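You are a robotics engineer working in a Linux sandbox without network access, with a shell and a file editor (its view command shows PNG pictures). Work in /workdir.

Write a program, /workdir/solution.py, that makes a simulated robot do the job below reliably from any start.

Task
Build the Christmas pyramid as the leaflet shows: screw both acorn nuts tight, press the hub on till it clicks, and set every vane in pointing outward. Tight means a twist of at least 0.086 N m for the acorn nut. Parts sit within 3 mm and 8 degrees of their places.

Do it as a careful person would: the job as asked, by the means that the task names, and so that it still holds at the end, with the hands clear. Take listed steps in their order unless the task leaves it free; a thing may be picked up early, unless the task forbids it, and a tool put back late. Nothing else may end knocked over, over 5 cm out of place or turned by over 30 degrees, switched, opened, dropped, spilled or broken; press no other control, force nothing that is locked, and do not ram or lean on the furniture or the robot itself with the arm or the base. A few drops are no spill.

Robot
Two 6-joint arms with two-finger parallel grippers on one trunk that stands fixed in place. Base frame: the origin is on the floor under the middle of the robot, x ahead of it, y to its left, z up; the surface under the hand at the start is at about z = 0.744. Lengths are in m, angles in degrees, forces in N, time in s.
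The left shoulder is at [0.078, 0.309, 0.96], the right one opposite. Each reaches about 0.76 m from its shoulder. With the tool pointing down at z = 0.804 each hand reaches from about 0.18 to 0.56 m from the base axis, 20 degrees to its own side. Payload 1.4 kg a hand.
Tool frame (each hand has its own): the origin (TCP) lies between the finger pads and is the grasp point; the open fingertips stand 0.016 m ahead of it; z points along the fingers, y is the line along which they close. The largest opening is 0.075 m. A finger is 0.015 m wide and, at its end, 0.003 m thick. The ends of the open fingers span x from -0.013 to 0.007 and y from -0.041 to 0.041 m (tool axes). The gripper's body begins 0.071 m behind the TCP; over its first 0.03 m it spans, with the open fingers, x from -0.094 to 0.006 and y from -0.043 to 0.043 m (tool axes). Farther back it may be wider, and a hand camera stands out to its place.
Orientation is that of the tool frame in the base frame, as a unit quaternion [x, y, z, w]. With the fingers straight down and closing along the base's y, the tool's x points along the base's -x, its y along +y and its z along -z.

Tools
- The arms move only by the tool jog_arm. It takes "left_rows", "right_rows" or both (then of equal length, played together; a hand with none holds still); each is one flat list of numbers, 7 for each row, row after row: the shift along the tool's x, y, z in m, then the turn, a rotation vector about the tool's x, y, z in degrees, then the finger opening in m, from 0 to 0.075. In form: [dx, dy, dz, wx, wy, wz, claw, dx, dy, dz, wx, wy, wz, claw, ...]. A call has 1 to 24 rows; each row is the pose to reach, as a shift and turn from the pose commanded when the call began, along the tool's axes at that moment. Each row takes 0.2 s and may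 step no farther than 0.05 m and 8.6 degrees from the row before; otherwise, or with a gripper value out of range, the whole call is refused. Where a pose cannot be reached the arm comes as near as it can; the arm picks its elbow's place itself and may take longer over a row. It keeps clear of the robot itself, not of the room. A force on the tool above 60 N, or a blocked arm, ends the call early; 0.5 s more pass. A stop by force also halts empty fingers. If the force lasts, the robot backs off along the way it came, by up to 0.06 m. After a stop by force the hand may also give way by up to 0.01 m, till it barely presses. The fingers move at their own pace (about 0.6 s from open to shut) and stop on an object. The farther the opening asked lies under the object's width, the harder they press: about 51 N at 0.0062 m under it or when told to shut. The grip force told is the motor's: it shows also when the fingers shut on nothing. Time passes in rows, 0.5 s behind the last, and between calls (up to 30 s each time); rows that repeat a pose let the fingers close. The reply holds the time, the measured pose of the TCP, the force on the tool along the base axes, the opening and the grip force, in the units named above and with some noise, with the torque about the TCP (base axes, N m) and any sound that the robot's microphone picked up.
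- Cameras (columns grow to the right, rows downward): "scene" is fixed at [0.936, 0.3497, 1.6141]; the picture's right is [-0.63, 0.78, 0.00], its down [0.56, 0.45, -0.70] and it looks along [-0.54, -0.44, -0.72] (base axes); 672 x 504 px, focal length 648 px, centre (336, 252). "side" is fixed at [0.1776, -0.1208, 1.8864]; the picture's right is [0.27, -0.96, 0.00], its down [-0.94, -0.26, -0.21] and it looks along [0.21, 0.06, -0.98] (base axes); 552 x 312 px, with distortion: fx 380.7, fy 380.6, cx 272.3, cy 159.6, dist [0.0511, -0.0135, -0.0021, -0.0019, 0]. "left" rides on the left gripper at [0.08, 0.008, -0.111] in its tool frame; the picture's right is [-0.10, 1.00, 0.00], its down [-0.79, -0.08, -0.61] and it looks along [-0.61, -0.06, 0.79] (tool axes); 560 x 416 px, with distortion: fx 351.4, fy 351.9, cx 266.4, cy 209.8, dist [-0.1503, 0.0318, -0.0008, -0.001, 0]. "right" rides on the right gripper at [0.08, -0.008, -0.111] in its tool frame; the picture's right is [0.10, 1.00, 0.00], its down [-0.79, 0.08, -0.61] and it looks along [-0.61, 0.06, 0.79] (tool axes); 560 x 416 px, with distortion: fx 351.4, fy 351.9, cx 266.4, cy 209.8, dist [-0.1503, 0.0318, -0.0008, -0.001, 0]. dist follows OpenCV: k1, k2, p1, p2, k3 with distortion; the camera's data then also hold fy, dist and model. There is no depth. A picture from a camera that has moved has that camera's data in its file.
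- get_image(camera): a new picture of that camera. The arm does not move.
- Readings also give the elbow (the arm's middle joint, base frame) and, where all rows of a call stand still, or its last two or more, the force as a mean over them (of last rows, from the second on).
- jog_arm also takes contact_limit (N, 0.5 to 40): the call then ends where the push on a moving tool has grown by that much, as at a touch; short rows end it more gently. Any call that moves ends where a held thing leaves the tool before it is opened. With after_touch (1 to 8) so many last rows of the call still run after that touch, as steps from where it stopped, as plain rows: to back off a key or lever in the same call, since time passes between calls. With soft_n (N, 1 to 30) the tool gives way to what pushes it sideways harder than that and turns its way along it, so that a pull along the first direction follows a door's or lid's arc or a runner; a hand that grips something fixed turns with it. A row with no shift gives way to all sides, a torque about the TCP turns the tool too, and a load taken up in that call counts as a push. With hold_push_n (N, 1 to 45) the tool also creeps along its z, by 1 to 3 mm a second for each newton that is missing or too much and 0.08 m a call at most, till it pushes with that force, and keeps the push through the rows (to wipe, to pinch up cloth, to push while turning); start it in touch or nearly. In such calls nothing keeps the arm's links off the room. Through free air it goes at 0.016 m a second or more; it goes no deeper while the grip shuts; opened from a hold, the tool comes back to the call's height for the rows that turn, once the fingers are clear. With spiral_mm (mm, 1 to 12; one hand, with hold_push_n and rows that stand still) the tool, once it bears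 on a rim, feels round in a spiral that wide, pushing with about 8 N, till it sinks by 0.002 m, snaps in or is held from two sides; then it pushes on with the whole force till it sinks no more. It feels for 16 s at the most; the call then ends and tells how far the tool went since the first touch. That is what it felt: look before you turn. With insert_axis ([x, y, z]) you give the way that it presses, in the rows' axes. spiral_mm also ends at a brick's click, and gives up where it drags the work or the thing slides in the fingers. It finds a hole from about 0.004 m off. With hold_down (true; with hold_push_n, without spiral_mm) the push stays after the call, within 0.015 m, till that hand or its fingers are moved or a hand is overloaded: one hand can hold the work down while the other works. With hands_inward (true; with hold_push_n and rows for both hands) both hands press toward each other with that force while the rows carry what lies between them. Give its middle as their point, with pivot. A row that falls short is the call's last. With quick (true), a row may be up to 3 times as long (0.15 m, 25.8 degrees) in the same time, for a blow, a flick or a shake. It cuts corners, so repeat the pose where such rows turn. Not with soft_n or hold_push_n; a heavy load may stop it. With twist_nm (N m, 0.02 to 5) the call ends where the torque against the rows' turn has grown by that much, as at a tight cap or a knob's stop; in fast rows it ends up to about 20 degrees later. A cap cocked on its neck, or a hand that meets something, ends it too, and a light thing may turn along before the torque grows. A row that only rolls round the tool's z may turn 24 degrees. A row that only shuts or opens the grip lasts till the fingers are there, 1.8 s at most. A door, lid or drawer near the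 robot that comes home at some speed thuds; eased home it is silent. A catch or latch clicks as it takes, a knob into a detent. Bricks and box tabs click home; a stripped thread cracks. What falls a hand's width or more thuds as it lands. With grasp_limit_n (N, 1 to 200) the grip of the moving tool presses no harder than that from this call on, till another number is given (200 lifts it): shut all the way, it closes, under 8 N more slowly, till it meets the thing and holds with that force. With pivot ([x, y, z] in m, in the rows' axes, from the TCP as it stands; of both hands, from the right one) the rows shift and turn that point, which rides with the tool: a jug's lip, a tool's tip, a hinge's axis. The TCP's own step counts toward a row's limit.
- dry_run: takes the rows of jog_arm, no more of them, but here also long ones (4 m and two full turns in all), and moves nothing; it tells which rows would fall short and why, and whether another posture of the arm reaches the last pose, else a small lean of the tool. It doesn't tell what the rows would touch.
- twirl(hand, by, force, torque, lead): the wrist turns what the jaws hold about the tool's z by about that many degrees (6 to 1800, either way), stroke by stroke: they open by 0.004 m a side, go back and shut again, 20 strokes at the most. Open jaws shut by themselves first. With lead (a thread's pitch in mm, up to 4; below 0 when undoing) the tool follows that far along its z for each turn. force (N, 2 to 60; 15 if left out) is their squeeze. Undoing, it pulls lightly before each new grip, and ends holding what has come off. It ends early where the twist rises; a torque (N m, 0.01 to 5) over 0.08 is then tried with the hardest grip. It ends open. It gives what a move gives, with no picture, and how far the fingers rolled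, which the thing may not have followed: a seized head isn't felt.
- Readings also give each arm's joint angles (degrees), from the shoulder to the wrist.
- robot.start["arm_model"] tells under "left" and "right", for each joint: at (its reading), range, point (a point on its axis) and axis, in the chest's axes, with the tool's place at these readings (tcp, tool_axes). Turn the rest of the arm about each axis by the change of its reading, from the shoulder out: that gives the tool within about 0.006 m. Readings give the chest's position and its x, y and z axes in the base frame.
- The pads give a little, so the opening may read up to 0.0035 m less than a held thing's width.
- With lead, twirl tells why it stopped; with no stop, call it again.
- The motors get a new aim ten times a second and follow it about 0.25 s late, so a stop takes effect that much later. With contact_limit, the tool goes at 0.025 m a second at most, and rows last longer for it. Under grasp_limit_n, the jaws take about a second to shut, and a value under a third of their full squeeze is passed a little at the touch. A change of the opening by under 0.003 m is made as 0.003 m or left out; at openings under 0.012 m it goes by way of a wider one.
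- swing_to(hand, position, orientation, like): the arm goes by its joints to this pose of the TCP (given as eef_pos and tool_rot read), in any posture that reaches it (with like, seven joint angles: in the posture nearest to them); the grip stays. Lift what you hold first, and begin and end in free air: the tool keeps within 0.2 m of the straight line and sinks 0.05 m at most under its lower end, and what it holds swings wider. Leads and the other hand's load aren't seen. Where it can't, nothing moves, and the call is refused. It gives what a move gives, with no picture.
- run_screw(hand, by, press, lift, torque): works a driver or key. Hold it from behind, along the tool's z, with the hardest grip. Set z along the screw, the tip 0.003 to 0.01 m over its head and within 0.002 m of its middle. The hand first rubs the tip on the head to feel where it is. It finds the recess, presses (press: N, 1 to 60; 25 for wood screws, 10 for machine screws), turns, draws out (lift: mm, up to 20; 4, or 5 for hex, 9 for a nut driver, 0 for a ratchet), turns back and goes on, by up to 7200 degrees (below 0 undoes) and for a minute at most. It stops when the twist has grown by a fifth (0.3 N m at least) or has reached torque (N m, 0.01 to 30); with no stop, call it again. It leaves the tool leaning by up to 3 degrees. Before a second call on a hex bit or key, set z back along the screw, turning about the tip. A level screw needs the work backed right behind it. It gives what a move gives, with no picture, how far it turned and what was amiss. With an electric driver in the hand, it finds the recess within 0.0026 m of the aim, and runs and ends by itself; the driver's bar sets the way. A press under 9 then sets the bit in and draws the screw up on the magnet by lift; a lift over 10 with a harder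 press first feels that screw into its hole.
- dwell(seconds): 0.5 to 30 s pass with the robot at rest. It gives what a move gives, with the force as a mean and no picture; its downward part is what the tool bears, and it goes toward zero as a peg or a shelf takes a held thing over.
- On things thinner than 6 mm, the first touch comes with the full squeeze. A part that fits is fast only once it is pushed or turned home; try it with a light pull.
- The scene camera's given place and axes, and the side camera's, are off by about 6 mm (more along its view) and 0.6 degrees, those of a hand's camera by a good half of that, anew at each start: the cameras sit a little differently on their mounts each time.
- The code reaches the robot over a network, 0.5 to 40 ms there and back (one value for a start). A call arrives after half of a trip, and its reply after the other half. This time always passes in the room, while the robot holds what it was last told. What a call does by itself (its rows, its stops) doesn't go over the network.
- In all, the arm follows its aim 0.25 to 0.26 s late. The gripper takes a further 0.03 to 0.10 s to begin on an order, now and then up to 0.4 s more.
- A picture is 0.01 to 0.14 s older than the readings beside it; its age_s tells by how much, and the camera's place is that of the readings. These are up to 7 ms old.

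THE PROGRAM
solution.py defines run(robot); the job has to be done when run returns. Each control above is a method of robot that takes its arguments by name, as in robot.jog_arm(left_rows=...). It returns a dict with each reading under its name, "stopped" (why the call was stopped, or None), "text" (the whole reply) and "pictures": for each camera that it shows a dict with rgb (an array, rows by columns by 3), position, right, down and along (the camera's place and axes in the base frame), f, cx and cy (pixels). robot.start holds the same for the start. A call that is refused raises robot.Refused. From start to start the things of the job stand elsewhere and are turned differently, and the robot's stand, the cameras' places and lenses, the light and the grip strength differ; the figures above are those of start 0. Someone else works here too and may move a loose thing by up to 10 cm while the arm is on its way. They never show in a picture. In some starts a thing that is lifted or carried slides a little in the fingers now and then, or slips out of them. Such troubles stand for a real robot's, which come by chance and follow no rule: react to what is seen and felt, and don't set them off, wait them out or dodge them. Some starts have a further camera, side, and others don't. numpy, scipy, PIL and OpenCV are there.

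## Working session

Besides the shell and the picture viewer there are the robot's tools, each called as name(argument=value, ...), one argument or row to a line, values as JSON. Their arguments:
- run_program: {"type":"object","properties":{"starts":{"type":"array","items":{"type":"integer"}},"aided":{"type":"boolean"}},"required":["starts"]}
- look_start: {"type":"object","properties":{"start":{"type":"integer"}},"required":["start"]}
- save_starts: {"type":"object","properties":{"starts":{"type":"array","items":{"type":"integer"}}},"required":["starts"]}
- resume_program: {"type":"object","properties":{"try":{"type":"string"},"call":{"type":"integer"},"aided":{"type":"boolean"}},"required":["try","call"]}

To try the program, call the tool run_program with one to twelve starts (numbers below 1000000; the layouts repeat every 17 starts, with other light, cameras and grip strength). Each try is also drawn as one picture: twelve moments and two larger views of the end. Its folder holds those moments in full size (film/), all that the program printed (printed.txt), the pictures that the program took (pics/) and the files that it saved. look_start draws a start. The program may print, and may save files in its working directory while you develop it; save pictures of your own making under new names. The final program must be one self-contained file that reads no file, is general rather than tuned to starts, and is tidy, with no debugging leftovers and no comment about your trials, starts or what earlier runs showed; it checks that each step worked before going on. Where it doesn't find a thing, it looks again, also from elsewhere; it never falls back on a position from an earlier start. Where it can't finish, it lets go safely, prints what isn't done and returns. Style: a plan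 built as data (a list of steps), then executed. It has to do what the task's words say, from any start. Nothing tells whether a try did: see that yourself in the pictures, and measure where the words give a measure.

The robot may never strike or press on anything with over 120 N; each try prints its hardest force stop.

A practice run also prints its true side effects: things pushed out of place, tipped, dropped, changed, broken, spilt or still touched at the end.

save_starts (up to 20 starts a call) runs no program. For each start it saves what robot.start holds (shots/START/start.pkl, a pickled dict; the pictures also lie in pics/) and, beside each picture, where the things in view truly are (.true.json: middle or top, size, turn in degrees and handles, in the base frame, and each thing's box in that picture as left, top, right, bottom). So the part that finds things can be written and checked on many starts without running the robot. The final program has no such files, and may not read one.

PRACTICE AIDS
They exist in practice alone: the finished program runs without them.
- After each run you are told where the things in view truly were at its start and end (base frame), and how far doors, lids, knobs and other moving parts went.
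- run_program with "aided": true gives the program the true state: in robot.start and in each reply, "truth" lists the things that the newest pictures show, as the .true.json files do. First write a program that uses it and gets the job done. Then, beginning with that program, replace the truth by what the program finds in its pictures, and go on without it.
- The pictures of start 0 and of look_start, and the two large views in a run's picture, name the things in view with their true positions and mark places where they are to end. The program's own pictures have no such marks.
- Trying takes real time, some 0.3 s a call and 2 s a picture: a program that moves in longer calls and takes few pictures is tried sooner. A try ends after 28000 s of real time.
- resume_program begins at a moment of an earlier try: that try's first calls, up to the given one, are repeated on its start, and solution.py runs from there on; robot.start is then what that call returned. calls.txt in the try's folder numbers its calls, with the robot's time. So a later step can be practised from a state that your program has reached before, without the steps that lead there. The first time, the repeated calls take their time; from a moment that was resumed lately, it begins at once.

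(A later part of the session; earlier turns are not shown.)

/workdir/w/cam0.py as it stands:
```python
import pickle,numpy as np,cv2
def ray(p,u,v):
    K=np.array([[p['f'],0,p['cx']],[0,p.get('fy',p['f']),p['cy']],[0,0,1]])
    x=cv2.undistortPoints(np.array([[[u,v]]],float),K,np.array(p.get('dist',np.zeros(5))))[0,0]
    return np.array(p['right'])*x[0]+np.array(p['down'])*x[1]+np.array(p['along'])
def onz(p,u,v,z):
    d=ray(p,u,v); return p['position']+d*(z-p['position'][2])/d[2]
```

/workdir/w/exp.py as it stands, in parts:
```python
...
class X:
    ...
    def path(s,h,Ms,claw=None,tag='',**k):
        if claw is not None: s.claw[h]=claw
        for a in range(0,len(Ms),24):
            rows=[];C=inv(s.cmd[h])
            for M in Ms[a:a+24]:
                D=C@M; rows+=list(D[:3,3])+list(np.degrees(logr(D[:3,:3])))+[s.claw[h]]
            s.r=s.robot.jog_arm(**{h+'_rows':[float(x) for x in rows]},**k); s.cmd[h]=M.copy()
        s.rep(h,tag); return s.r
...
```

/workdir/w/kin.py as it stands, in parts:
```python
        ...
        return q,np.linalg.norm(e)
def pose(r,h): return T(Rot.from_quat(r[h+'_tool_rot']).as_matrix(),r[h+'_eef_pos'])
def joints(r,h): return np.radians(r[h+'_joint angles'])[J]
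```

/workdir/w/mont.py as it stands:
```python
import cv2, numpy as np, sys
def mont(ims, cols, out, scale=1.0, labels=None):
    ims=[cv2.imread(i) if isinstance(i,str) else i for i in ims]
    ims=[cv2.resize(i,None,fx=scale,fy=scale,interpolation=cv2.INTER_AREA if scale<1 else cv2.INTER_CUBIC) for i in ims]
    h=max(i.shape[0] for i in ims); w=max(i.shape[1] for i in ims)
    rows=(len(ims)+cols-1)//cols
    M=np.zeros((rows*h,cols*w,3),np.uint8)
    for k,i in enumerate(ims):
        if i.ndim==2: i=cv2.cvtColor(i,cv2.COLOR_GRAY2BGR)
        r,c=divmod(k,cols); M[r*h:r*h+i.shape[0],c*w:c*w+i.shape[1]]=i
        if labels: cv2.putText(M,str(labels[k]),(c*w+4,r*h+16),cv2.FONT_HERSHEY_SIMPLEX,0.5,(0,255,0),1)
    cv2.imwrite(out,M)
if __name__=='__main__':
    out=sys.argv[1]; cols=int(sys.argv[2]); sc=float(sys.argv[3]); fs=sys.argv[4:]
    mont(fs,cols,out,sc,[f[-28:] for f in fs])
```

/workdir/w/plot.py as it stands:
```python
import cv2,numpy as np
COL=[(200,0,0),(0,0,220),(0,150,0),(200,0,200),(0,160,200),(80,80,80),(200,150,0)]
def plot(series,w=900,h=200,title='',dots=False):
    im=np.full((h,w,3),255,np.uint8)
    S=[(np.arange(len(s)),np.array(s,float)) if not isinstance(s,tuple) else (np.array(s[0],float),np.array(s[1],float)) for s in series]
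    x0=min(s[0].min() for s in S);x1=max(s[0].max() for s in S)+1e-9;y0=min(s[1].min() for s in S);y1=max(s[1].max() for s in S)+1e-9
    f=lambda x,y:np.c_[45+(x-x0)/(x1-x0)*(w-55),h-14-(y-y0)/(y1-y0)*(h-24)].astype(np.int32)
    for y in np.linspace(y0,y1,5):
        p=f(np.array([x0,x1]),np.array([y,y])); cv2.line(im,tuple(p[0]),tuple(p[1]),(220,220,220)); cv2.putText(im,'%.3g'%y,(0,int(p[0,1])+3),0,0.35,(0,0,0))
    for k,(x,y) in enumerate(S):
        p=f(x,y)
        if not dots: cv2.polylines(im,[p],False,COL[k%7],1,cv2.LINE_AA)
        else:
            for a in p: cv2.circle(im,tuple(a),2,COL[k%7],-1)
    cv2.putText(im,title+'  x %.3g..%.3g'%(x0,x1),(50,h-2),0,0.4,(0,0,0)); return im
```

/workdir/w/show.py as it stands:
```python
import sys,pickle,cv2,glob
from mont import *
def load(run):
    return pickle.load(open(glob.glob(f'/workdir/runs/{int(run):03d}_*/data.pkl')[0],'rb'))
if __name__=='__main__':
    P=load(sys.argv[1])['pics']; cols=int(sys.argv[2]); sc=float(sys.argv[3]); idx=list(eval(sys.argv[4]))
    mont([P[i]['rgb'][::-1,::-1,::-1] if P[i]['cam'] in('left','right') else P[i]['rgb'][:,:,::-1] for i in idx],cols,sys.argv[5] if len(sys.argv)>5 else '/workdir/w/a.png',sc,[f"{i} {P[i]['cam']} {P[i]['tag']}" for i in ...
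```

View /workdir/w/a.png

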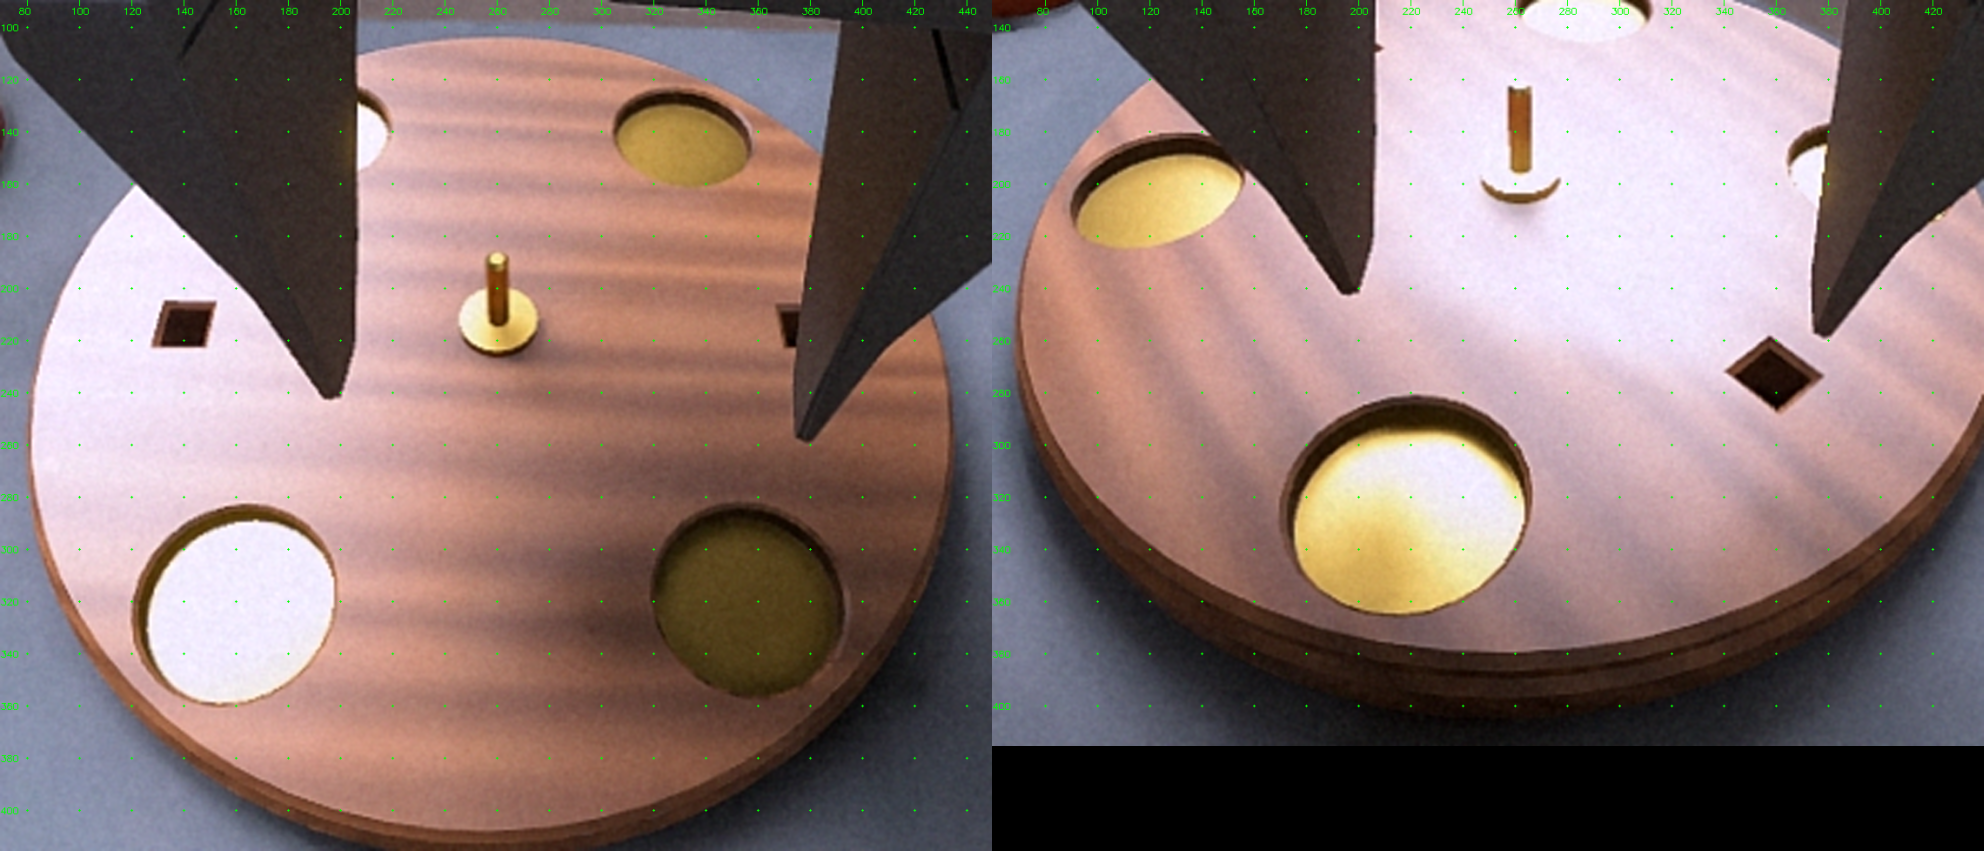

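View /workdir/w/b.png

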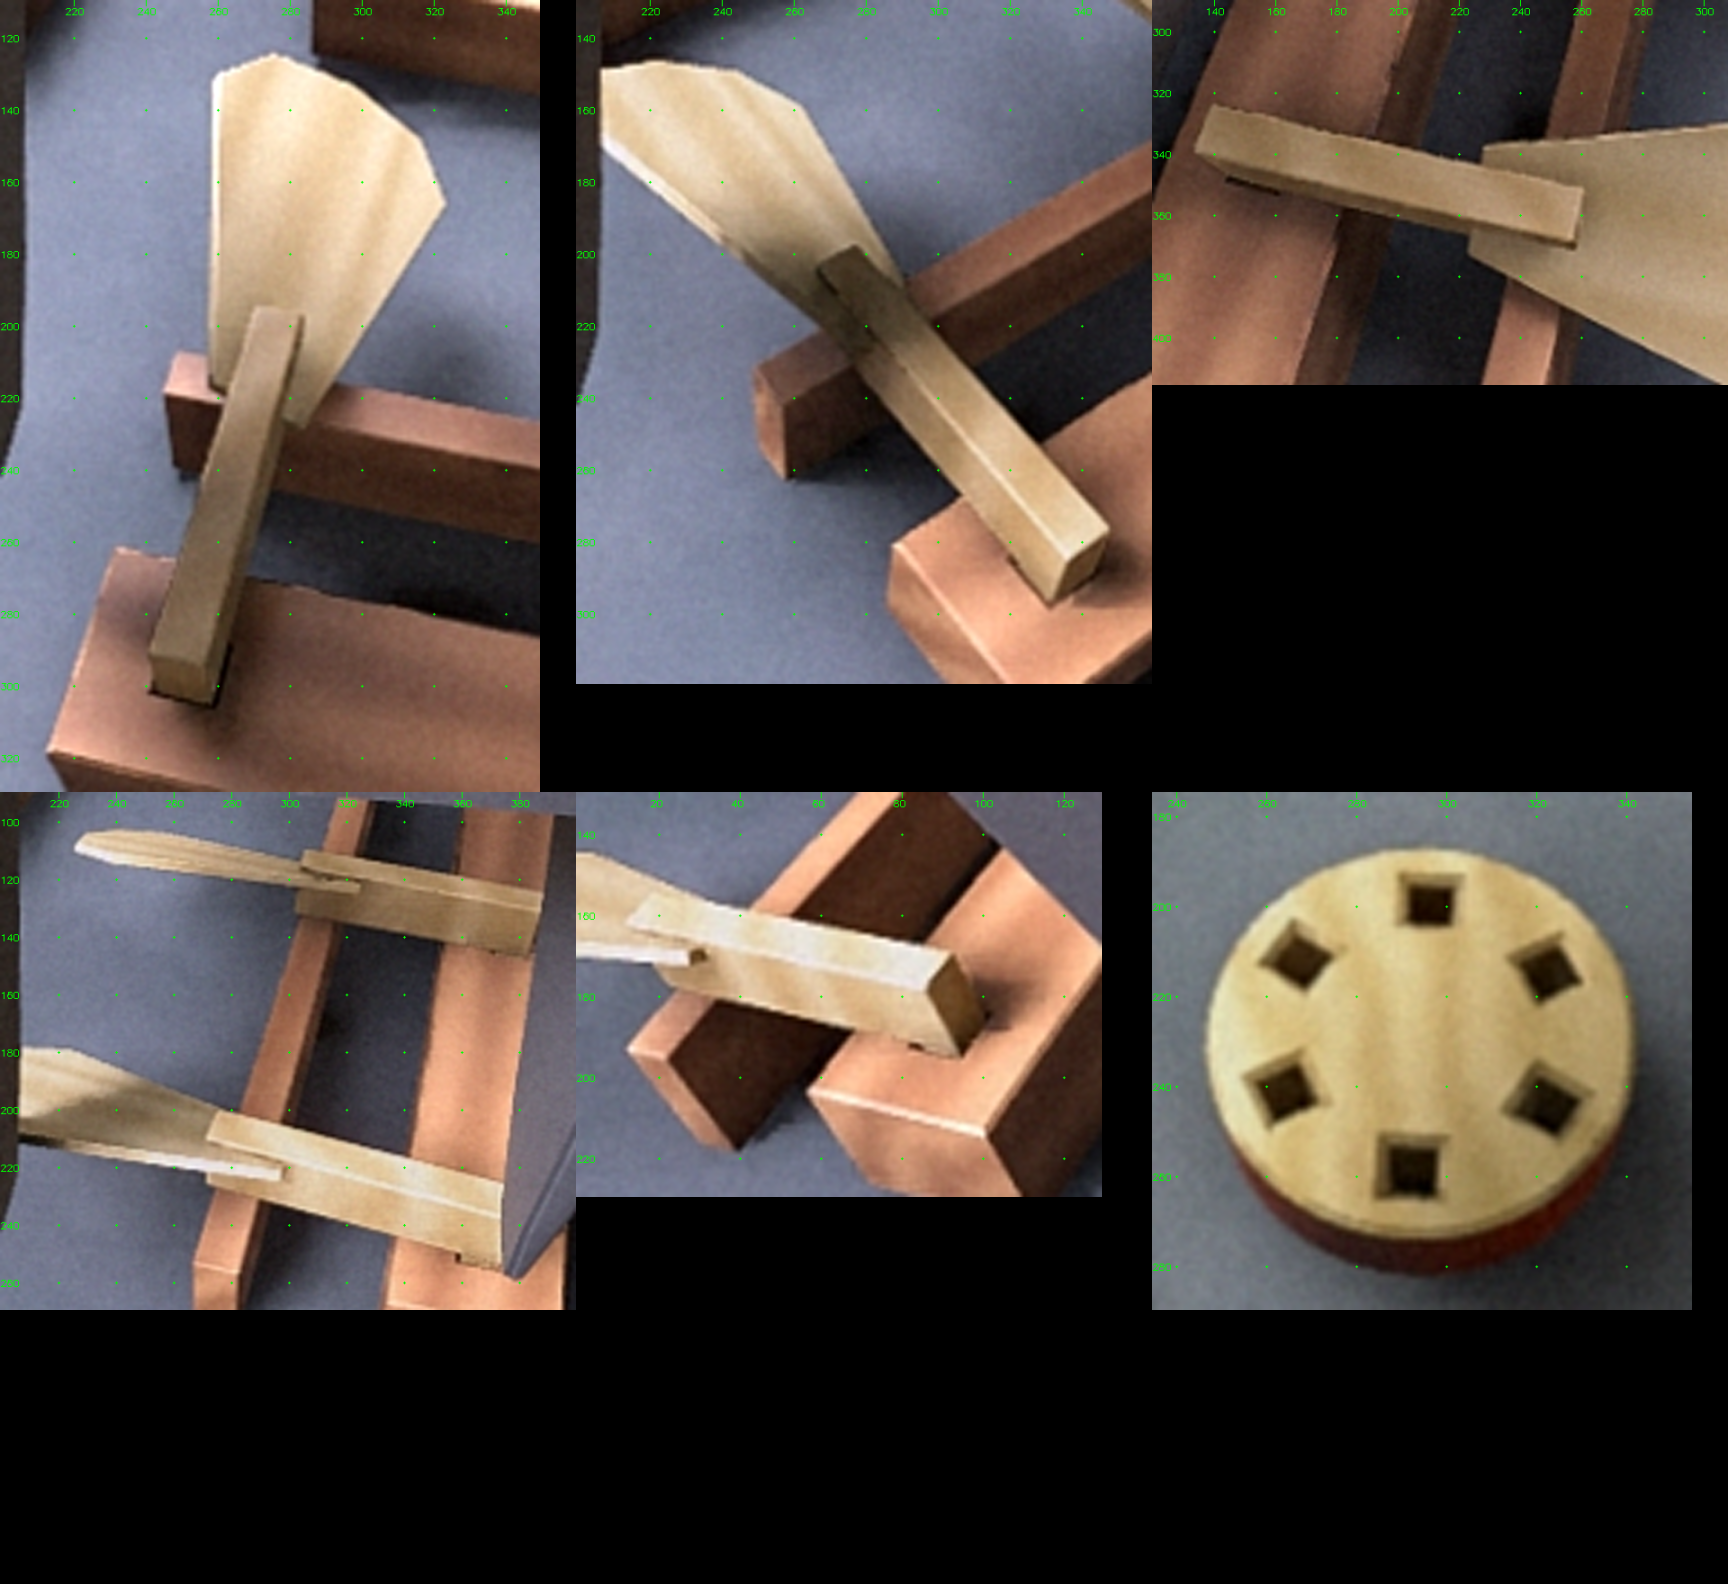

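```bash
mkdir -p /workdir/src; cd /workdir; cat > src/10_math.py <<'E'
import itertools
from collections import namedtuple

import cv2
import numpy as np
from scipy.spatial import ConvexHull
from scipy.spatial.transform import Rotation

MM = 0.001
DEG = np.pi / 180
HANDS = ("left", "right")
X, Y, Z = np.eye(3)


# ---------------------------------------------------------------------------
# Poses: 4 x 4 matrices. Most helpers also take stacks of them.
# ---------------------------------------------------------------------------

def norm(v):
    return np.sqrt(np.sum(np.square(v), axis=-1))


def unit(v):
    v = np.asarray(v, float)
    return v / np.maximum(norm(v), 1e-12)[..., None]


def rot(vector):
    """Rotation matrix of a rotation vector."""
    return Rotation.from_rotvec(np.asarray(vector, float)).as_matrix()


def rotvec(matrix):
    return Rotation.from_matrix(matrix).as_rotvec()


def pose(rotation=np.eye(3), position=(0, 0, 0)):
    rotation, position = np.asarray(rotation), np.asarray(position)
    result = np.zeros(np.broadcast_shapes(rotation.shape[:-2], position.shape[:-1]) + (4, 4))
    result[..., :3, :3] = rotation
    result[..., :3, 3] = position
    result[..., 3, 3] = 1
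    return result


def shift(vector):
    return pose(position=vector)


def spin(angle):
    """Pose turned about z."""
    return pose(rot(np.multiply.outer(angle, Z)))


def inverse(m):
    back = np.swapaxes(m[..., :3, :3], -1, -2)
    return pose(back, -(back @ m[..., :3, 3:])[..., 0])


def apply(m, points):
    points = np.asarray(points, float)
    origin = m[..., :3, 3] if points.ndim == 1 else m[..., None, :3, 3]
    return points @ np.swapaxes(m[..., :3, :3], -1, -2) + origin


def nudged(m, twist):
    """m shifted by twist[:3] and turned about its own origin by twist[3:]."""
    return pose(rot(twist[..., 3:]) @ m[..., :3, :3], m[..., :3, 3] + twist[..., :3])


def difference(a, b):
    """The twist that nudges b onto a."""
    turn = rotvec(a[..., :3, :3] @ np.swapaxes(b[..., :3, :3], -1, -2))
    return np.concatenate([a[..., :3, 3] - b[..., :3, 3], turn], axis=-1)


def angle_between(a, b):
    return np.arccos(np.clip(np.sum(unit(a) * unit(b), axis=-1), -1, 1))


def heading(v):
    return np.arctan2(v[..., 1], v[..., 0])


def wrapped(angle, period=2 * np.pi):
    return (angle + period / 2) % period - period / 2


def tilt_onto(a, b):
    """The smallest rotation that takes direction a to direction b."""
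    axis = np.cross(a, b)
    return rot((unit(axis) if norm(axis) > 1e-9 else X) * angle_between(a, b))


def spread(position, turn):
    """Covariance of a twist from standard deviations in mm and degrees."""
    return np.diag(np.r_[np.broadcast_to(position, 3) * MM, np.broadcast_to(turn, 3) * DEG] ** 2)


def lever(offset):
    """Carries a twist over to an origin that lies at offset from its own."""
    result = np.eye(6)
    result[:3, 3:] = np.cross(np.eye(3), offset).T
    return result
E
cat > src/20_shapes.py <<'E'


# ---------------------------------------------------------------------------
# Solids. Each tells which edges a camera sees on it, which sight lines it
# blocks and how far points are from it. They are given in millimetres.
# ---------------------------------------------------------------------------

def points_along(starts, ends, step):
    """Evenly spaced points on segments, and the segment of each."""
    counts = np.maximum(np.round(norm(ends - starts) / step).astype(int), 1)
    index = np.repeat(np.arange(len(counts)), counts)
    fraction = (np.arange(len(index)) - (np.cumsum(counts) - counts)[index] + 0.5) / counts[index]
    return starts[index] + (ends - starts)[index] * fraction[:, None], index


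class Turned:
    """A solid of revolution about an upright axis.

    The profile runs from bottom to top in (radius, height) pairs; a third entry
    marks a ring that shows as a line even where it is not on the outline.
    """

    def __init__(self, profile, at=(0, 0), paint=None):
        self.paint = paint
        self.at = np.r_[at, 0] * MM
        self.r, self.z = np.array([p[:2] for p in profile], float).T * MM
        self.ring = np.array([len(p) > 2 for p in profile])
        walls = unit(np.c_[np.diff(self.z), -np.diff(self.r)])
        self.normals = np.vstack([[0, -1], walls, [0, 1]])
        around = np.linspace(0, 2 * np.pi, 16, endpoint=False)
        self.corners = self.on_rings(np.repeat(np.arange(len(self.r)), 16), np.tile(around, len(self.r)))

    def on_rings(self, index, angle):
        return self.at + np.c_[self.r[index] * np.cos(angle), self.r[index] * np.sin(angle), self.z[index]]

    def edges(self, eye, step):
        eye = eye - self.at
        reach, bearing = np.hypot(*eye[:2]), heading(eye)
        counts = np.where(self.r > 0.3 * MM, np.maximum(2 * np.pi * self.r / step, 8), 0).astype(int)
        index = np.repeat(np.arange(len(counts)), counts)
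        angle = 2 * np.pi * (np.arange(len(index)) - (np.cumsum(counts) - counts)[index]) / counts[index]
        sight = np.c_[reach * np.cos(angle) - self.r[index], eye[2] - self.z[index]]
        below = np.sum(sight * self.normals[index], axis=1) > 0
        above = np.sum(sight * self.normals[index + 1], axis=1) > 0
        keep = (below != above) | (below & self.ring[index])
        angle = angle[keep] + bearing
        points = [self.on_rings(index[keep], angle)]
        tangents = [np.c_[-np.sin(angle), np.cos(angle), np.zeros(len(angle))]]
        out, up = self.normals[1:-1].T
        cosine = (out * self.r[:-1] - up * (eye[2] - self.z[:-1])) / np.maximum(out * reach, 1e-9)
        length = np.hypot(np.diff(self.r), np.diff(self.z))
        walls = np.flatnonzero((np.abs(cosine) < 1) & (length > 0.4 * step))
        for side in (-1, 1):
            angle = bearing + side * np.arccos(cosine[walls])
            starts, ends = self.on_rings(walls, angle), self.on_rings(walls + 1, angle)
            line, index = points_along(starts, ends, step)
            points.append(line)
            tangents.append(unit(ends - starts)[index])
        return np.vstack(points), np.vstack(tangents)

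    def blocks(self, eye, points, grow):
        eye, ray = eye - self.at, points - eye
        walls = np.flatnonzero(np.diff(self.z) > 1e-6)
        z0, z1 = self.z[walls], self.z[walls + 1]
        slope = (self.r[walls + 1] - self.r[walls]) / (z1 - z0)
        rise = np.where(np.abs(ray[:, 2:]) < 1e-9, 1e-9, ray[:, 2:])
        ta, tb = (z0 - eye[2]) / rise, (z1 - eye[2]) / rise
        t0 = np.maximum(np.minimum(ta, tb), 0)
        t1 = np.minimum(np.maximum(ta, tb), 1 - 0.5 * MM / norm(ray)[:, None])
        r0, dr = self.r[walls] + grow + slope * (eye[2] - z0), slope * rise
        a = np.sum(ray[:, :2] ** 2, axis=1)[:, None] - dr ** 2
        b = (ray[:, :2] @ eye[:2])[:, None] - r0 * dr
        c = eye[:2] @ eye[:2] - r0 ** 2
        nearest = np.clip(-b / np.maximum(a, 1e-12), t0, t1)
        inside = np.minimum.reduce([(a * t + 2 * b) * t + c for t in (t0, t1, nearest)]) < 0
        return np.any(inside & (t0 < t1), axis=1)

    def distance(self, points):
        points = points - self.at
        height = points[:, 2]
        radial = norm(points[:, :2]) - np.interp(height, self.z, self.r)
        axial = np.maximum(self.z[0] - height, height - self.z[-1])
        direct = np.where((radial > 0) & (axial > 0), np.hypot(radial, axial), np.maximum(radial, axial))
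        out = np.maximum(norm(points[:, :2])[:, None] - self.r, 0)
        return np.minimum(direct, np.hypot(out, height[:, None] - self.z).min(axis=1))


class Convex:
    """The convex hull of some corners."""

    def __init__(self, corners, paint=None, crease=50):
        self.paint = paint
        self.corners = np.asarray(corners, float) * MM
        hull = ConvexHull(self.corners)
        _, distinct = np.unique(np.round(hull.equations, 5) + 0.0, axis=0, return_index=True)
        self.planes = hull.equations[distinct]
        found = {}
        for face, neighbours in enumerate(hull.neighbors):
            for other in neighbours:
                pair = hull.equations[[face, other], :3]
                if pair[0] @ pair[1] < 0.9999:
                    found[tuple(np.intersect1d(hull.simplices[face], hull.simplices[other]))] = pair
        self.ends = self.corners[np.array(sorted(found))]
        self.faces = np.array([found[key] for key in sorted(found)])
        self.sharp = angle_between(self.faces[:, 0], self.faces[:, 1]) > crease * DEG

    def edges(self, eye, step):
        facing = np.einsum("efk,ek->ef", self.faces, eye - self.ends[:, 0]) > 0
        ends = self.ends[(facing[:, 0] != facing[:, 1]) | (facing[:, 0] & self.sharp)]
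        ends = ends[norm(ends[:, 1] - ends[:, 0]) > 0.7 * step]
        points, index = points_along(ends[:, 0], ends[:, 1], step)
        return points, unit(ends[:, 1] - ends[:, 0])[index]

    def blocks(self, eye, points, grow):
        ray = points - eye
        speed = ray @ self.planes[:, :3].T
        speed[np.abs(speed) < 1e-12] = 1e-12
        t = (grow - self.planes[:, :3] @ eye - self.planes[:, 3]) / speed
        enter = np.where(speed < 0, t, 0).max(axis=1)
        leave = np.minimum(np.where(speed > 0, t, 1).min(axis=1), 1 - 0.5 * MM / norm(ray))
        return np.maximum(enter, 0) < leave

    def distance(self, points):
        return (points @ self.planes[:, :3].T + self.planes[:, 3]).max(axis=1)


def box(xs, ys, zs, paint=None):
    return Convex(list(itertools.product(xs, ys, zs)), paint)


class Rim:
    """The mouth of a hole in a face that looks up: round, or square with the given turn."""

    def __init__(self, centre, radius, square=None):
        self.centre, self.radius, self.square = np.asarray(centre, float) * MM, radius * MM, square

    def edges(self, eye, step):
        if eye[2] - self.centre[2] < 0.12 * norm(eye - self.centre):
            return np.zeros((0, 3)), np.zeros((0, 3))
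        if self.square is None:
            angle = np.linspace(0, 2 * np.pi, max(int(2 * np.pi * self.radius / step), 10), endpoint=False)
            out = np.c_[np.cos(angle), np.sin(angle), np.zeros(len(angle))]
            return self.centre + self.radius * out, np.cross(Z, out)
        angle = self.square + np.pi / 4 + np.arange(5) * np.pi / 2
        corners = self.centre + np.sqrt(2) * self.radius * np.c_[np.cos(angle), np.sin(angle), np.zeros(5)]
        points, index = points_along(corners[:-1], corners[1:], step)
        return points, unit(np.diff(corners, axis=0))[index]


class Shape:
    """Solids and rims that make one rigid thing. Hidden solids block and collide but give no edges."""

    def __init__(self, solids, rims=(), hidden=()):
        self.drawn = list(solids) + list(rims)
        self.solids = list(solids) + list(hidden)
        self.corners = np.vstack([solid.corners for solid in self.solids])
        self.bounds = [(solid.corners.min(axis=0), solid.corners.max(axis=0)) for solid in self.solids]
        self.centre = (self.corners.min(axis=0) + self.corners.max(axis=0)) / 2
        self.radius = norm(self.corners - self.centre).max()

    def edges(self, eye, step):
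        points, tangents = zip(*(item.edges(eye, step) for item in self.drawn))
        return np.vstack(points), np.vstack(tangents)

    def blocks(self, eye, points, grow):
        blocked = np.zeros(len(points), bool)
        rays = unit(points - eye)
        for solid, (low, high) in zip(self.solids, self.bounds):
            middle = (low + high) / 2 - eye
            near = middle @ middle - (rays @ middle) ** 2 < (norm(high - low) / 2 + abs(grow)) ** 2
            near &= ~blocked
            if near.any():
                blocked[near] = solid.blocks(eye, points[near], grow)
        return blocked

    def distance(self, points, limit):
        """Distance of points from the shape, exact only below limit."""
        result = np.full(len(points), limit)
        for solid, (low, high) in zip(self.solids, self.bounds):
            near = np.flatnonzero(np.all((points > low - limit) & (points < high + limit), axis=1))
            if len(near):
                result[near] = np.minimum(result[near], solid.distance(points[near]))
        return result
E
python3 - <<'E'
import sys; sys.path.insert(0,'w')
from cam0 import *; from show import load
np.set_printoptions(suppress=True,precision=1)
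P=load(5)['pics']
def f(i,u,v,z): return onz(P[i],559-u,415-v,z)*1000
for z in (0.765,0.772):
  print([f(3,*a,z)[:2] for a in [(260,214),(140,214),(81,260),(435,260),(255,408),(262,104),(120,328),(199,315),(319,316),(395,327),(305,141),(358,144)]])
def tri(obs):
    A=np.zeros((3,3));b=np.zeros(3)
    for i,u,v in obs:
        d=ray(P[i],559-u,415-v); d/=np.linalg.norm(d); M=np.eye(3)-np.outer(d,d); A+=M;b+=M@P[i]['position']
    return np.linalg.solve(A,b)*1000
print(tri([(3,260,212),(10,262,199),(4,252/.9,(580-374)/.9),(7,(1783-1512)/.9,(555-374)/.9),(6,(1263-1008)/.9,(550-374)/.9)]))
E
```

```text
[array([382.8,  -0.7]), array([386.7,  75.5]), array([354.6, 105.8]), array([ 344.7, -100.7]), array([274.7,   2.4]), array([493.7,  -2.1]), array([313.8,  72.4]), array([320. ,  31.2]), array([316.7, -30.5]), array([308.1, -68.6]), array([447.1, -33.6]), array([442.2, -72.1])]
[array([377.7,  -1.2]), array([381.4,  71.9]), array([350.6, 101.1]), array([341.1, -97.1]), array([273.9,   1.8]), array([484.1,  -2.5]), array([311.4,  69. ]), array([317.4,  29.4]), array([314.2, -29.8]), array([306. , -66.4]), array([439.4, -32.7]), array([434.7, -69.8])]
[381.1  -2.6 767.1]
```

```bash
cd /workdir; cat > src/40_vision.py <<'E'


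# ---------------------------------------------------------------------------
# Seeing: shapes are laid over the edges in a picture.
# ---------------------------------------------------------------------------

class Node:
    """A pose with its covariance, fixed to a parent or to the room."""

    def __init__(self, local, cov=None, parent=None, shape=None, name=""):
        self.local, self.parent, self.shape, self.name = local, parent, shape, name
        self.cov = np.zeros((6, 6)) if cov is None else cov
        self.margin = -0.3 * MM

    @property
    def pose(self):
        return self.local if self.parent is None else self.parent.pose @ self.local

    @property
    def position(self):
        return self.pose[:3, 3]

    @property
    def axis(self):
        return self.pose[:3, 2]

    @property
    def middle(self):
        return apply(self.pose, self.shape.centre)

    def rides_on(self, other):
        return self is other or (self.parent is not None and self.parent.rides_on(other))

    def fix_to(self, parent):
        self.local = self.pose if parent is None else inverse(parent.pose) @ self.pose
        self.parent = parent


class View:
    """One picture and the node of the camera that took it."""

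    BINS = 12

    def __init__(self, picture, camera):
        self.camera = camera
        self.rgb = np.asarray(picture["rgb"], np.float32)
        self.size = np.array(self.rgb.shape[1::-1])
        self.focal = np.array([picture["f"], picture.get("fy", picture["f"])], float)
        self.centre = np.array([picture["cx"], picture["cy"]], float) - 0.5
        self.lens = np.asarray(picture.get("dist", np.zeros(5)), float)
        red, green, blue = np.moveaxis(self.rgb, -1, 0)
        channels = np.dstack([(red + 2 * green + blue) / 4, red - green, (red + green) / 2 - blue])
        self.channels = cv2.GaussianBlur(channels, (0, 0), 0.6)
        self.smooth = cv2.GaussianBlur(self.rgb, (0, 0), 1.2)
        self._find_edges(cv2.GaussianBlur(channels, (0, 0), 1.0))

    def _find_edges(self, channels):
        gx, gy = (cv2.Sobel(channels, cv2.CV_32F, *order, scale=1 / 8) for order in ((1, 0), (0, 1)))
        xx, xy, yy = (np.sum(a * b, axis=2) for a, b in ((gx, gx), (gx, gy), (gy, gy)))
        strength = np.sqrt((xx + yy + np.hypot(xx - yy, 2 * xy)) / 2)
        angle = np.arctan2(2 * xy, xx - yy) / 2
        self.noise = max(float(np.percentile(strength, 35)), 0.5)
        v, u = np.indices(strength.shape, np.float32)
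        ahead, behind = (cv2.remap(strength, u + s * np.cos(angle), v + s * np.sin(angle), cv2.INTER_LINEAR)
                         for s in (1, -1))
        ridge = (strength >= ahead) & (strength > behind) & (strength > 1.0 + 2.2 * self.noise)
        offset = ((ahead - behind)[ridge] / (2 * (2 * strength - ahead - behind)[ridge] + 1e-6))
        self.edge_angle = angle[ridge]
        self.edge_cell = np.argwhere(ridge)
        self.edge_pixel = self.edge_cell[:, ::-1] + offset[:, None] * np.c_[np.cos(angle[ridge]), np.sin(angle[ridge])]
        self.edge_weight = strength[ridge] / (strength[ridge] + 2.5)
        self._nearest = None

    @property
    def nearest(self):
        """For each direction and pixel, the number of the nearest edge point that runs that way."""
        if self._nearest is None:
            self._nearest = np.zeros((self.BINS,) + self.rgb.shape[:2], np.int32)
            for k in range(self.BINS):
                chosen = np.flatnonzero(np.abs(wrapped(self.edge_angle - k * np.pi / self.BINS, np.pi)) < 19 * DEG)
                if len(chosen):
                    empty = np.ones(self.rgb.shape[:2], np.uint8)
                    empty[tuple(self.edge_cell[chosen].T)] = 0
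                    labels = cv2.distanceTransformWithLabels(empty, cv2.DIST_L2, 5, labelType=cv2.DIST_LABEL_PIXEL)[1]
                    self._nearest[k] = chosen[np.clip(labels - 1, 0, len(chosen) - 1)]
        return self._nearest

    def pixels(self, points):
        """Where points appear, and whether that is inside the picture."""
        seen = apply(inverse(self.camera.pose), points)
        flat = np.clip(seen[..., :2] / np.maximum(seen[..., 2:], 1e-3), -2, 2)
        x, y = flat[..., 0], flat[..., 1]
        k1, k2, p1, p2, k3 = self.lens
        r2 = x * x + y * y
        gain = 1 + r2 * (k1 + r2 * (k2 + r2 * k3))
        bent = np.stack([x * gain + 2 * p1 * x * y + p2 * (r2 + 2 * x * x),
                         y * gain + 2 * p2 * x * y + p1 * (r2 + 2 * y * y)], axis=-1)
        pixels = bent * self.focal + self.centre
        inside = (seen[..., 2] > 0.03) & (r2 < 1.8) & np.all((pixels > 3) & (pixels < self.size - 4), axis=-1)
        return pixels, inside

    def rays(self, pixels):
        matrix = np.array([[self.focal[0], 0, self.centre[0]], [0, self.focal[1], self.centre[1]], [0, 0, 1]])
        flat = cv2.undistortPoints(np.asarray(pixels, float).reshape(-1, 1, 2), matrix, self.lens)[:, 0]
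        return unit(np.c_[flat, np.ones(len(flat))]) @ self.camera.pose[:3, :3].T

    def visible(self, points, blockers):
        result = self.pixels(points)[1]
        for node in blockers:
            if result.any():
                back = inverse(node.pose)
                result[result] = ~node.shape.blocks(apply(back, self.camera.position),
                                                    apply(back, points[result]), node.margin)
        return result

    def colours(self, pixels):
        u, v = np.clip(np.round(pixels).astype(int), 0, self.size - 1).T
        return self.smooth[v.T, u.T]

    def crossings(self, pixels, normals, reach=5):
        """Offsets along the normals, and weights, of the clearest edges near each pixel."""
        steps = np.arange(-reach - 1, reach + 1.1, 0.5)
        along = np.c_[-normals[:, 1], normals[:, 0]]
        profile = 0
        for side in (-1.5, -0.5, 0.5, 1.5):
            grid = ((pixels + side * along)[:, None] + normals[:, None] * steps[:, None]).astype(np.float32)
            profile = profile + cv2.remap(self.channels, grid, None, cv2.INTER_CUBIC, borderMode=cv2.BORDER_REPLICATE) / 4
        slope = norm(profile[:, 2:] - profile[:, :-2])
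        before, here, after = slope[:, :-2], slope[:, 1:-1], slope[:, 2:]
        around = cv2.dilate(slope, np.ones((1, 13), np.uint8))[:, 1:-1]
        peak = (here >= before) & (here > after) & (here > 0.22 * around)
        excess = np.maximum(here - 2.2 * self.noise, 0) * peak
        weights = excess / (excess + 2.0)
        offsets = steps[2:-2] + np.clip(0.25 * (after - before) / (2 * here - before - after + 1e-6), -0.3, 0.3)
        best = np.argsort(-weights, axis=1)[:, :3]
        return np.take_along_axis(offsets, best, 1), np.take_along_axis(weights, best, 1)


class Outline:
    """The edge points of one thing that one view should show."""

    def __init__(self, view, thing, blockers, spacing=3.0):
        self.view, self.thing = view, thing
        eye = apply(inverse(thing.pose), view.camera.position)
        spacing *= max(1.0, (thing.shape.radius / 0.09) ** 0.6)
        points, tangents = thing.shape.edges(eye, spacing * norm(eye - thing.shape.centre) / view.focal[0])
        keep = view.visible(apply(thing.pose, points), [thing])
        self.whole = len(points) - np.sum(view.pixels(apply(thing.pose, points))[1] & ~keep)
        keep[keep] = view.visible(apply(thing.pose, points[keep]), [b for b in blockers if b is not thing])
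        self.points, self.tangents = points[keep], tangents[keep]

    def projected(self, free=()):
        """Pixels, edge normals, and how the pixels move with a twist of each free node."""
        view, where = self.view, self.thing.pose
        points = apply(where, self.points)
        probes = view.pixels(points + np.vstack([np.zeros(3), np.eye(3) * 1e-5])[:, None])[0]
        gradient = np.moveaxis(probes[1:] - probes[0], 0, 2) / 1e-5
        along = unit(np.einsum("nij,nj->ni", gradient, self.tangents @ where[:3, :3].T))
        motion = np.zeros((len(points), 2, 6 * len(free)))
        for k, node in enumerate(free):
            sign = int(self.thing.rides_on(node)) - int(view.camera.rides_on(node))
            if sign:
                axes = sign * (np.eye(3) if node.parent is None else node.parent.pose[:3, :3])
                motion[:, :, 6 * k:6 * k + 3] = gradient @ axes
                motion[:, :, 6 * k + 3:6 * k + 6] = np.cross((points - node.position)[:, None], gradient) @ axes
        return probes[0], np.c_[-along[:, 1], along[:, 0]], motion

    def support(self, tolerance=1.0):
        """For each point, how well an edge in the picture bears it out (0 to 1)."""
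        if not len(self.points):
            return np.zeros(0)
        pixels, normals, _ = self.projected()
        offsets, weights = self.view.crossings(pixels, normals, reach=3)
        return np.max(weights * np.exp(-0.5 * (offsets / tolerance) ** 2), axis=1)


class Fit:
    """Moves free nodes, as far as their covariances allow, till the things' outlines lie on edges."""

    EDGE_SIGMA = 1.3

    def __init__(self, views, things, free, blockers):
        self.views, self.things, self.free, self.blockers = views, things, free, blockers
        self.priors = [node.local for node in free]
        self.roots = np.zeros((6 * len(free),) * 2)
        for k, node in enumerate(free):
            values, vectors = np.linalg.eigh(node.cov)
            self.roots[6 * k:6 * k + 6, 6 * k:6 * k + 6] = vectors * np.sqrt(np.maximum(values, 0))
        self.state = np.zeros(6 * len(free))
        self.information = np.eye(len(self.state))
        self.count, self.quality, self.outlines = 0, 0.0, []

    def place(self, state):
        self.state = state
        for node, prior, twist in zip(self.free, self.priors, (self.roots @ state).reshape(-1, 6)):
            node.local = nudged(prior, twist)

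    def undo(self):
        self.place(0 * self.state)

    def trace(self):
        outlines = (Outline(view, thing, self.blockers) for view in self.views for thing in self.things)
        self.outlines = [outline for outline in outlines if len(outline.points) > 2]
        return bool(self.outlines)

    def search(self, tries=60, width=6.0):
        """Coarse stage: pulls many starts onto the nearest edges and keeps the best."""
        if not self.trace():
            return self
        rng = np.random.default_rng(0)
        states = self.state + rng.normal(size=(tries, len(self.state))) * np.linspace(0, 1.7, tries)[:, None] ** 0.5
        stride = 1 + sum(len(outline.points) for outline in self.outlines) // 400
        groups = []
        for outline in self.outlines:
            pixels, normals, motion = (a[::stride] for a in outline.projected(self.free))
            bins = np.round(heading(normals) / np.pi * View.BINS).astype(int) % View.BINS
            groups.append((outline.view, pixels, normals, motion @ self.roots, bins))
        slopes = np.vstack([np.einsum("ni,nik->nk", group[2], group[3]) for group in groups])
        for sigma in np.r_[np.geomspace(width, 1.2, 8), 1.2]:
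            gaps, weights = [], []
            for view, pixels, normals, motion, bins in groups:
                moved = pixels + np.moveaxis(motion @ (states - self.state).T, 2, 0)
                cell = np.clip(np.round(moved).astype(int), 0, view.size - 1)
                edge = view.nearest[bins, cell[..., 1], cell[..., 0]]
                offset = view.edge_pixel[edge] - moved
                gaps.append(np.sum(offset * normals, axis=2))
                miss = (0.7 * gaps[-1] ** 2 + 0.3 * np.sum(offset ** 2, axis=2)) / sigma ** 2
                weights.append(view.edge_weight[edge] / (1 + miss / 3) ** 2)
            gaps, weights = np.hstack(gaps), np.hstack(weights)
            scores = weights.sum(axis=1) * stride - 0.6 * np.sum(states ** 2, axis=1)
            weights = weights * stride / (sigma * self.EDGE_SIGMA) ** 2
            matrices = (slopes.T * weights[:, None]) @ slopes + np.eye(len(self.state))
            states = states + np.linalg.solve(matrices, ((weights * gaps) @ slopes - states)[..., None])[..., 0]
        self.place(states[np.argmax(scores)])
        return self

    def refine(self, widths=(1.5, 0.9)):
        """Fine stage: weighted least squares on edges found across the outlines."""
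        self.count, self.quality = 0, 0.0
        for width in widths:
            if not self.trace():
                return self
            slopes, offsets, strengths = [], [], []
            for outline in self.outlines:
                pixels, normals, motion = outline.projected(self.free)
                found = outline.view.crossings(pixels, normals)
                slopes.append(np.einsum("ni,nik->nk", normals, motion) @ self.roots)
                offsets.append(found[0])
                strengths.append(found[1])
            slopes, offsets, strengths = np.vstack(slopes), np.vstack(offsets), np.vstack(strengths)
            state = self.state
            for sigma in np.geomspace(width, 0.7, 6):
                gaps = offsets - (slopes @ (state - self.state))[:, None]
                likely = strengths * np.exp(-0.5 * (gaps / sigma) ** 2)
                shares = likely / (likely.sum(axis=1, keepdims=True) + 0.25) / self.EDGE_SIGMA ** 2
                self.information = (slopes.T * shares.sum(axis=1)) @ slopes + np.eye(len(state))
                state = state + np.linalg.solve(self.information, np.sum(shares * gaps, axis=1) @ slopes - state)
            self.place(state)
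            self.count = len(gaps)
            self.quality = float(np.mean(np.max(strengths * np.exp(-0.5 * gaps ** 2), axis=1)))
        return self

    def covariance(self, node):
        k = 6 * self.free.index(node)
        return (self.roots @ np.linalg.solve(self.information, self.roots.T))[k:k + 6, k:k + 6]

    def support(self, thing, view=None):
        """Mean support and number of the visible edge points of one thing."""
        values = [o.support() for o in self.outlines if o.thing is thing and view in (None, o.view)]
        values = np.concatenate(values + [np.zeros(0)])
        return (float(values.mean()) if len(values) else 0.0), len(values)


def camera_pose(picture):
    axes = np.array([picture["right"], picture["down"], picture["along"]], float).T
    return pose(Rotation.from_matrix(axes).as_matrix(), picture["position"])
E
cat > w/dev.py <<'E'
import glob,sys,pickle,time,json
sys.path.insert(0,'/workdir/w')
for _f in sorted(glob.glob('/workdir/src/*.py')): exec(compile(open(_f).read(),_f,'exec'))
from mont import mont
from show import load
from plot import plot
np.set_printoptions(suppress=True,precision=2,linewidth=200)
def draw(view,things,blockers=None,s=2,crop=None,flip=True,gamma=1.0,dots=True):
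    im=cv2.resize(view.rgb[:,:,::-1].astype(np.uint8),None,fx=s,fy=s,interpolation=cv2.INTER_CUBIC)
    if gamma!=1: im=(255*(im/255.)**gamma).astype(np.uint8)
    for t in things:
        o=Outline(view,t,things if blockers is None else blockers)
        if not len(o.points): continue
        px=o.projected()[0]; sp=o.support()
        for p,q in zip(px,sp):
            c=(0,255,0) if q>0.4 else (255,0,255)
            x,y=((p+.5)*s-.5)
            if s>=3: cv2.circle(im,(int(round(x)),int(round(y))),1,c,-1)
            elif s>=1.5: im[int(y):int(y)+2,int(x):int(x)+2]=c
            else: im[int(round(y)),int(round(x))]=c
    if crop is not None:
        c,r=crop; c=view.pixels(np.array(c))[0]; rx,ry=np.broadcast_to(r,2)
        x0=int(np.clip(c[0]-rx,0,view.size[0]-2*rx)*s); y0=int(np.clip(c[1]-ry,0,view.size[1]-2*ry)*s); im=im[y0:y0+int(2*ry*s),x0:x0+int(2*rx*s)]
    return np.ascontiguousarray(im[::-1,::-1] if flip and view.size[0]==560 else im)
def tw(t): return np.r_[t[:3]*1000,t[3:]/DEG]
def tool_pose(r,h): return pose(Rotation.from_quat(r[h+'_tool_rot']).as_matrix(),r[h+'_eef_pos'])
def shapefit(make,par,names,jobs,iters=3,sig=1.2,prior=3.0):
    """make(par)-> sets shapes; jobs: list of Fit"""
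    for it in range(iters):
        n=len(names); H=np.eye(n)/prior**2; g=np.zeros(n); data=[]
        make(par)
        for F in jobs:
            F.refine((sig,))
            if not F.trace(): continue
            rows=[]
            for o in F.outlines:
                px,nr,mo=o.projected(F.free); off,w=o.view.crossings(px,nr)
                eye=apply(inverse(o.thing.pose),o.view.camera.position)
                step=3.0*max(1.0,(o.thing.shape.radius/0.09)**0.6)*norm(eye-o.thing.shape.centre)/o.view.focal[0]
                allp=o.thing.shape.edges(eye,step)[0]
                from scipy.spatial import cKDTree
                idx=cKDTree(allp).query(o.points)[1]
                rows.append([o,px,nr,np.einsum('ni,nik->nk',nr,mo)@F.roots,off,w,eye,step,idx,len(allp),np.zeros((len(px),n))])
            data.append((F,rows))
        for k,nm in enumerate(names):
            p2=dict(par); p2[nm]+=1e-3; make(p2)
            for F,rows in data:
                for r in rows:
                    o=r[0]; allp=o.thing.shape.edges(r[6],r[7])[0]
                    d,i=cKDTree(allp).query(o.points)
                    r[10][:,k]=np.where(d<2e-5,np.sum((o.view.pixels(apply(o.thing.pose,allp[i]))[0]-r[1])*r[2],1)/1e-3,0)
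        make(par)
        for F,rows in data:
            A=np.vstack([r[3] for r in rows]);B=np.vstack([r[10] for r in rows]);off=np.vstack([r[4] for r in rows]);w=np.vstack([r[5] for r in rows])
            l=w*np.exp(-.5*(off/sig)**2); sh=l/(l.sum(1,keepdims=True)+.25)/1.3**2; W=sh.sum(1); b=(sh*off).sum(1)
            AA=(A.T*W)@A+np.eye(A.shape[1]); AB=(A.T*W)@B; ga=A.T@b-F.state
            H+=(B.T*W)@B-AB.T@np.linalg.solve(AA,AB); g+=B.T@b-AB.T@np.linalg.solve(AA,ga)
        d=np.linalg.solve(H,g)*1.3
        for k,nm in enumerate(names): par[nm]+=d[k]
    make(par); sd=np.sqrt(np.diag(np.linalg.inv(H)))
    print(' '.join(f'{nm}={par[nm]:.2f}({sd[k]:.2f},{d[k]:+.2f})' for k,nm in enumerate(names)),'q',np.mean([F.quality for F in jobs]).round(3))
E
cat > w/t1.py <<'E'
from dev import *
P=load(5)['pics']
par=dict(R=107,R2=110,z2=-3,R3=112,z3=-10,cx=65,cy=52,cr=21,sq=75,sh=6.3,wr=9,wh=2,pr=2.5,ph=22,H=20)
def mk(p):
    base.shape=Shape([Turned([(p['R'],-1),(p['R'],0,1)]),Turned([(p['wr'],0),(p['wr'],p['wh'],1),(p['pr'],p['wh']),(p['pr'],p['ph'])])],
      [Rim((a*p['cx'],b*p['cy'],0),p['cr']) for a in(-1,1) for b in(-1,1)]+[Rim((0,a*p['sq'],0),p['sh'],0) for a in(-1,1)])
    base.shape.drawn[0]=Rim((0,0,0),p['R'])
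base=Node(shift([0.384,-0.0165,0.767])); mk(par)
def fingers(tool,w):
    o=[]
    for s in(-1,1):
        n=Node(shift([0,s*w/2,0]),parent=tool,shape=Shape([Convex([(x,s*y,z) for x,y,z in[(6,0,16),(-9,0,16),(6,3,16),(-9,3,16),(6,0,-60),(6,25,-60),(-70,0,-60),(-70,25,-60)]])])); n.margin=0.002; o.append(n)
    o.append(Node(np.eye(4),parent=tool,shape=Shape([box((-94,6),(-50,50),(-100,-55))])))
    return o
jobs=[];ims=[]
for i in list(range(0,11))+list(range(25,31)):
    p=P[i];h=p['cam']; tl=Node(tool_pose(p['r'],h),spread(8,3)); cam=Node(inverse(tl.pose)@camera_pose(p),parent=tl)
    t=time.time();v=View(p,cam); B=[base]+fingers(tl,0.075)
    F=Fit([v],[base],[tl],B).search(100,12).search(20,3).refine(); F.i=i; jobs.append(F)
    print(i,h,F.count,round(F.quality,2),tw(F.roots@F.state),round(time.time()-t,2))
shapefit(mk,par,'R cx cy cr sh wr wh pr ph'.split(),jobs,4,2.0)
for F in jobs: F.search(20,3).refine()
shapefit(mk,par,'R cx cy cr sh wr wh pr ph'.split(),jobs,4,1.0)
for F in jobs:
    F.refine(); print(F.i,F.count,round(F.quality,2),tw(F.roots@F.state)); ims.append(draw(F.views[0],[base],F.blockers,1.5))
mont([ims[k] for k in(1,3,6,9,12,14)],3,'w/a.png',0.8)
E
python3 w/t1.py | tail -19
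```

```text
R=108.70(0.11,+0.02) cx=66.06(0.08,+0.00) cy=51.69(0.06,+0.00) cr=19.92(0.03,-0.01) sh=5.90(0.05,+0.00) wr=8.95(0.05,+0.01) wh=2.53(0.13,+0.09) pr=2.02(0.05,+0.00) ph=22.87(0.25,-0.05) q 0.794
R=108.67(0.11,-0.00) cx=66.17(0.08,+0.00) cy=51.67(0.06,+0.00) cr=20.11(0.03,+0.01) sh=6.23(0.05,+0.01) wr=9.07(0.05,-0.00) wh=2.92(0.13,-0.01) pr=2.36(0.06,+0.01) ph=23.19(0.27,+0.32) q 0.815
0 325 0.87 [  2.12 -12.11   8.82  -3.03   1.28   1.16]
1 350 0.86 [  3.88 -13.53   8.33  -3.06   1.22   0.88]
2 426 0.81 [  4.62 -13.7    7.68  -3.29   1.24   0.73]
3 525 0.85 [  1.84 -13.03   5.62  -3.28   1.45   1.03]
4 519 0.79 [ 1.18 -9.34  3.24 -3.28  1.47  1.04]
5 428 0.88 [  1.52 -13.97   5.49  -3.38   1.44   0.89]
6 428 0.81 [  7.05 -12.07   7.41  -2.72   1.25   0.68]
7 426 0.73 [ 7.44 -6.91  5.85 -2.49  1.46  1.04]
8 465 0.84 [  5.44 -10.25   9.14  -2.86   0.92   1.19]
9 359 0.88 [  0.58 -15.39   0.72  -3.46   1.32   0.83]
10 540 0.85 [  2.7  -15.72   3.44  -3.34   1.41   0.49]
25 332 0.81 [-4.56 -3.29  8.75  0.67 -2.36  1.37]
26 373 0.81 [-4.36 -3.56  8.39  0.61 -2.32  1.43]
27 472 0.77 [-4.32 -3.81  6.87  0.56 -2.4   1.53]
28 448 0.67 [-3.84 -2.49  5.72  0.26 -2.23  0.88]
29 445 0.88 [-1.82 -8.26  5.89  0.37 -2.12  1.47]
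30 373 0.76 [-5.83 -2.58  7.64  0.16 -1.96  1.62]
```

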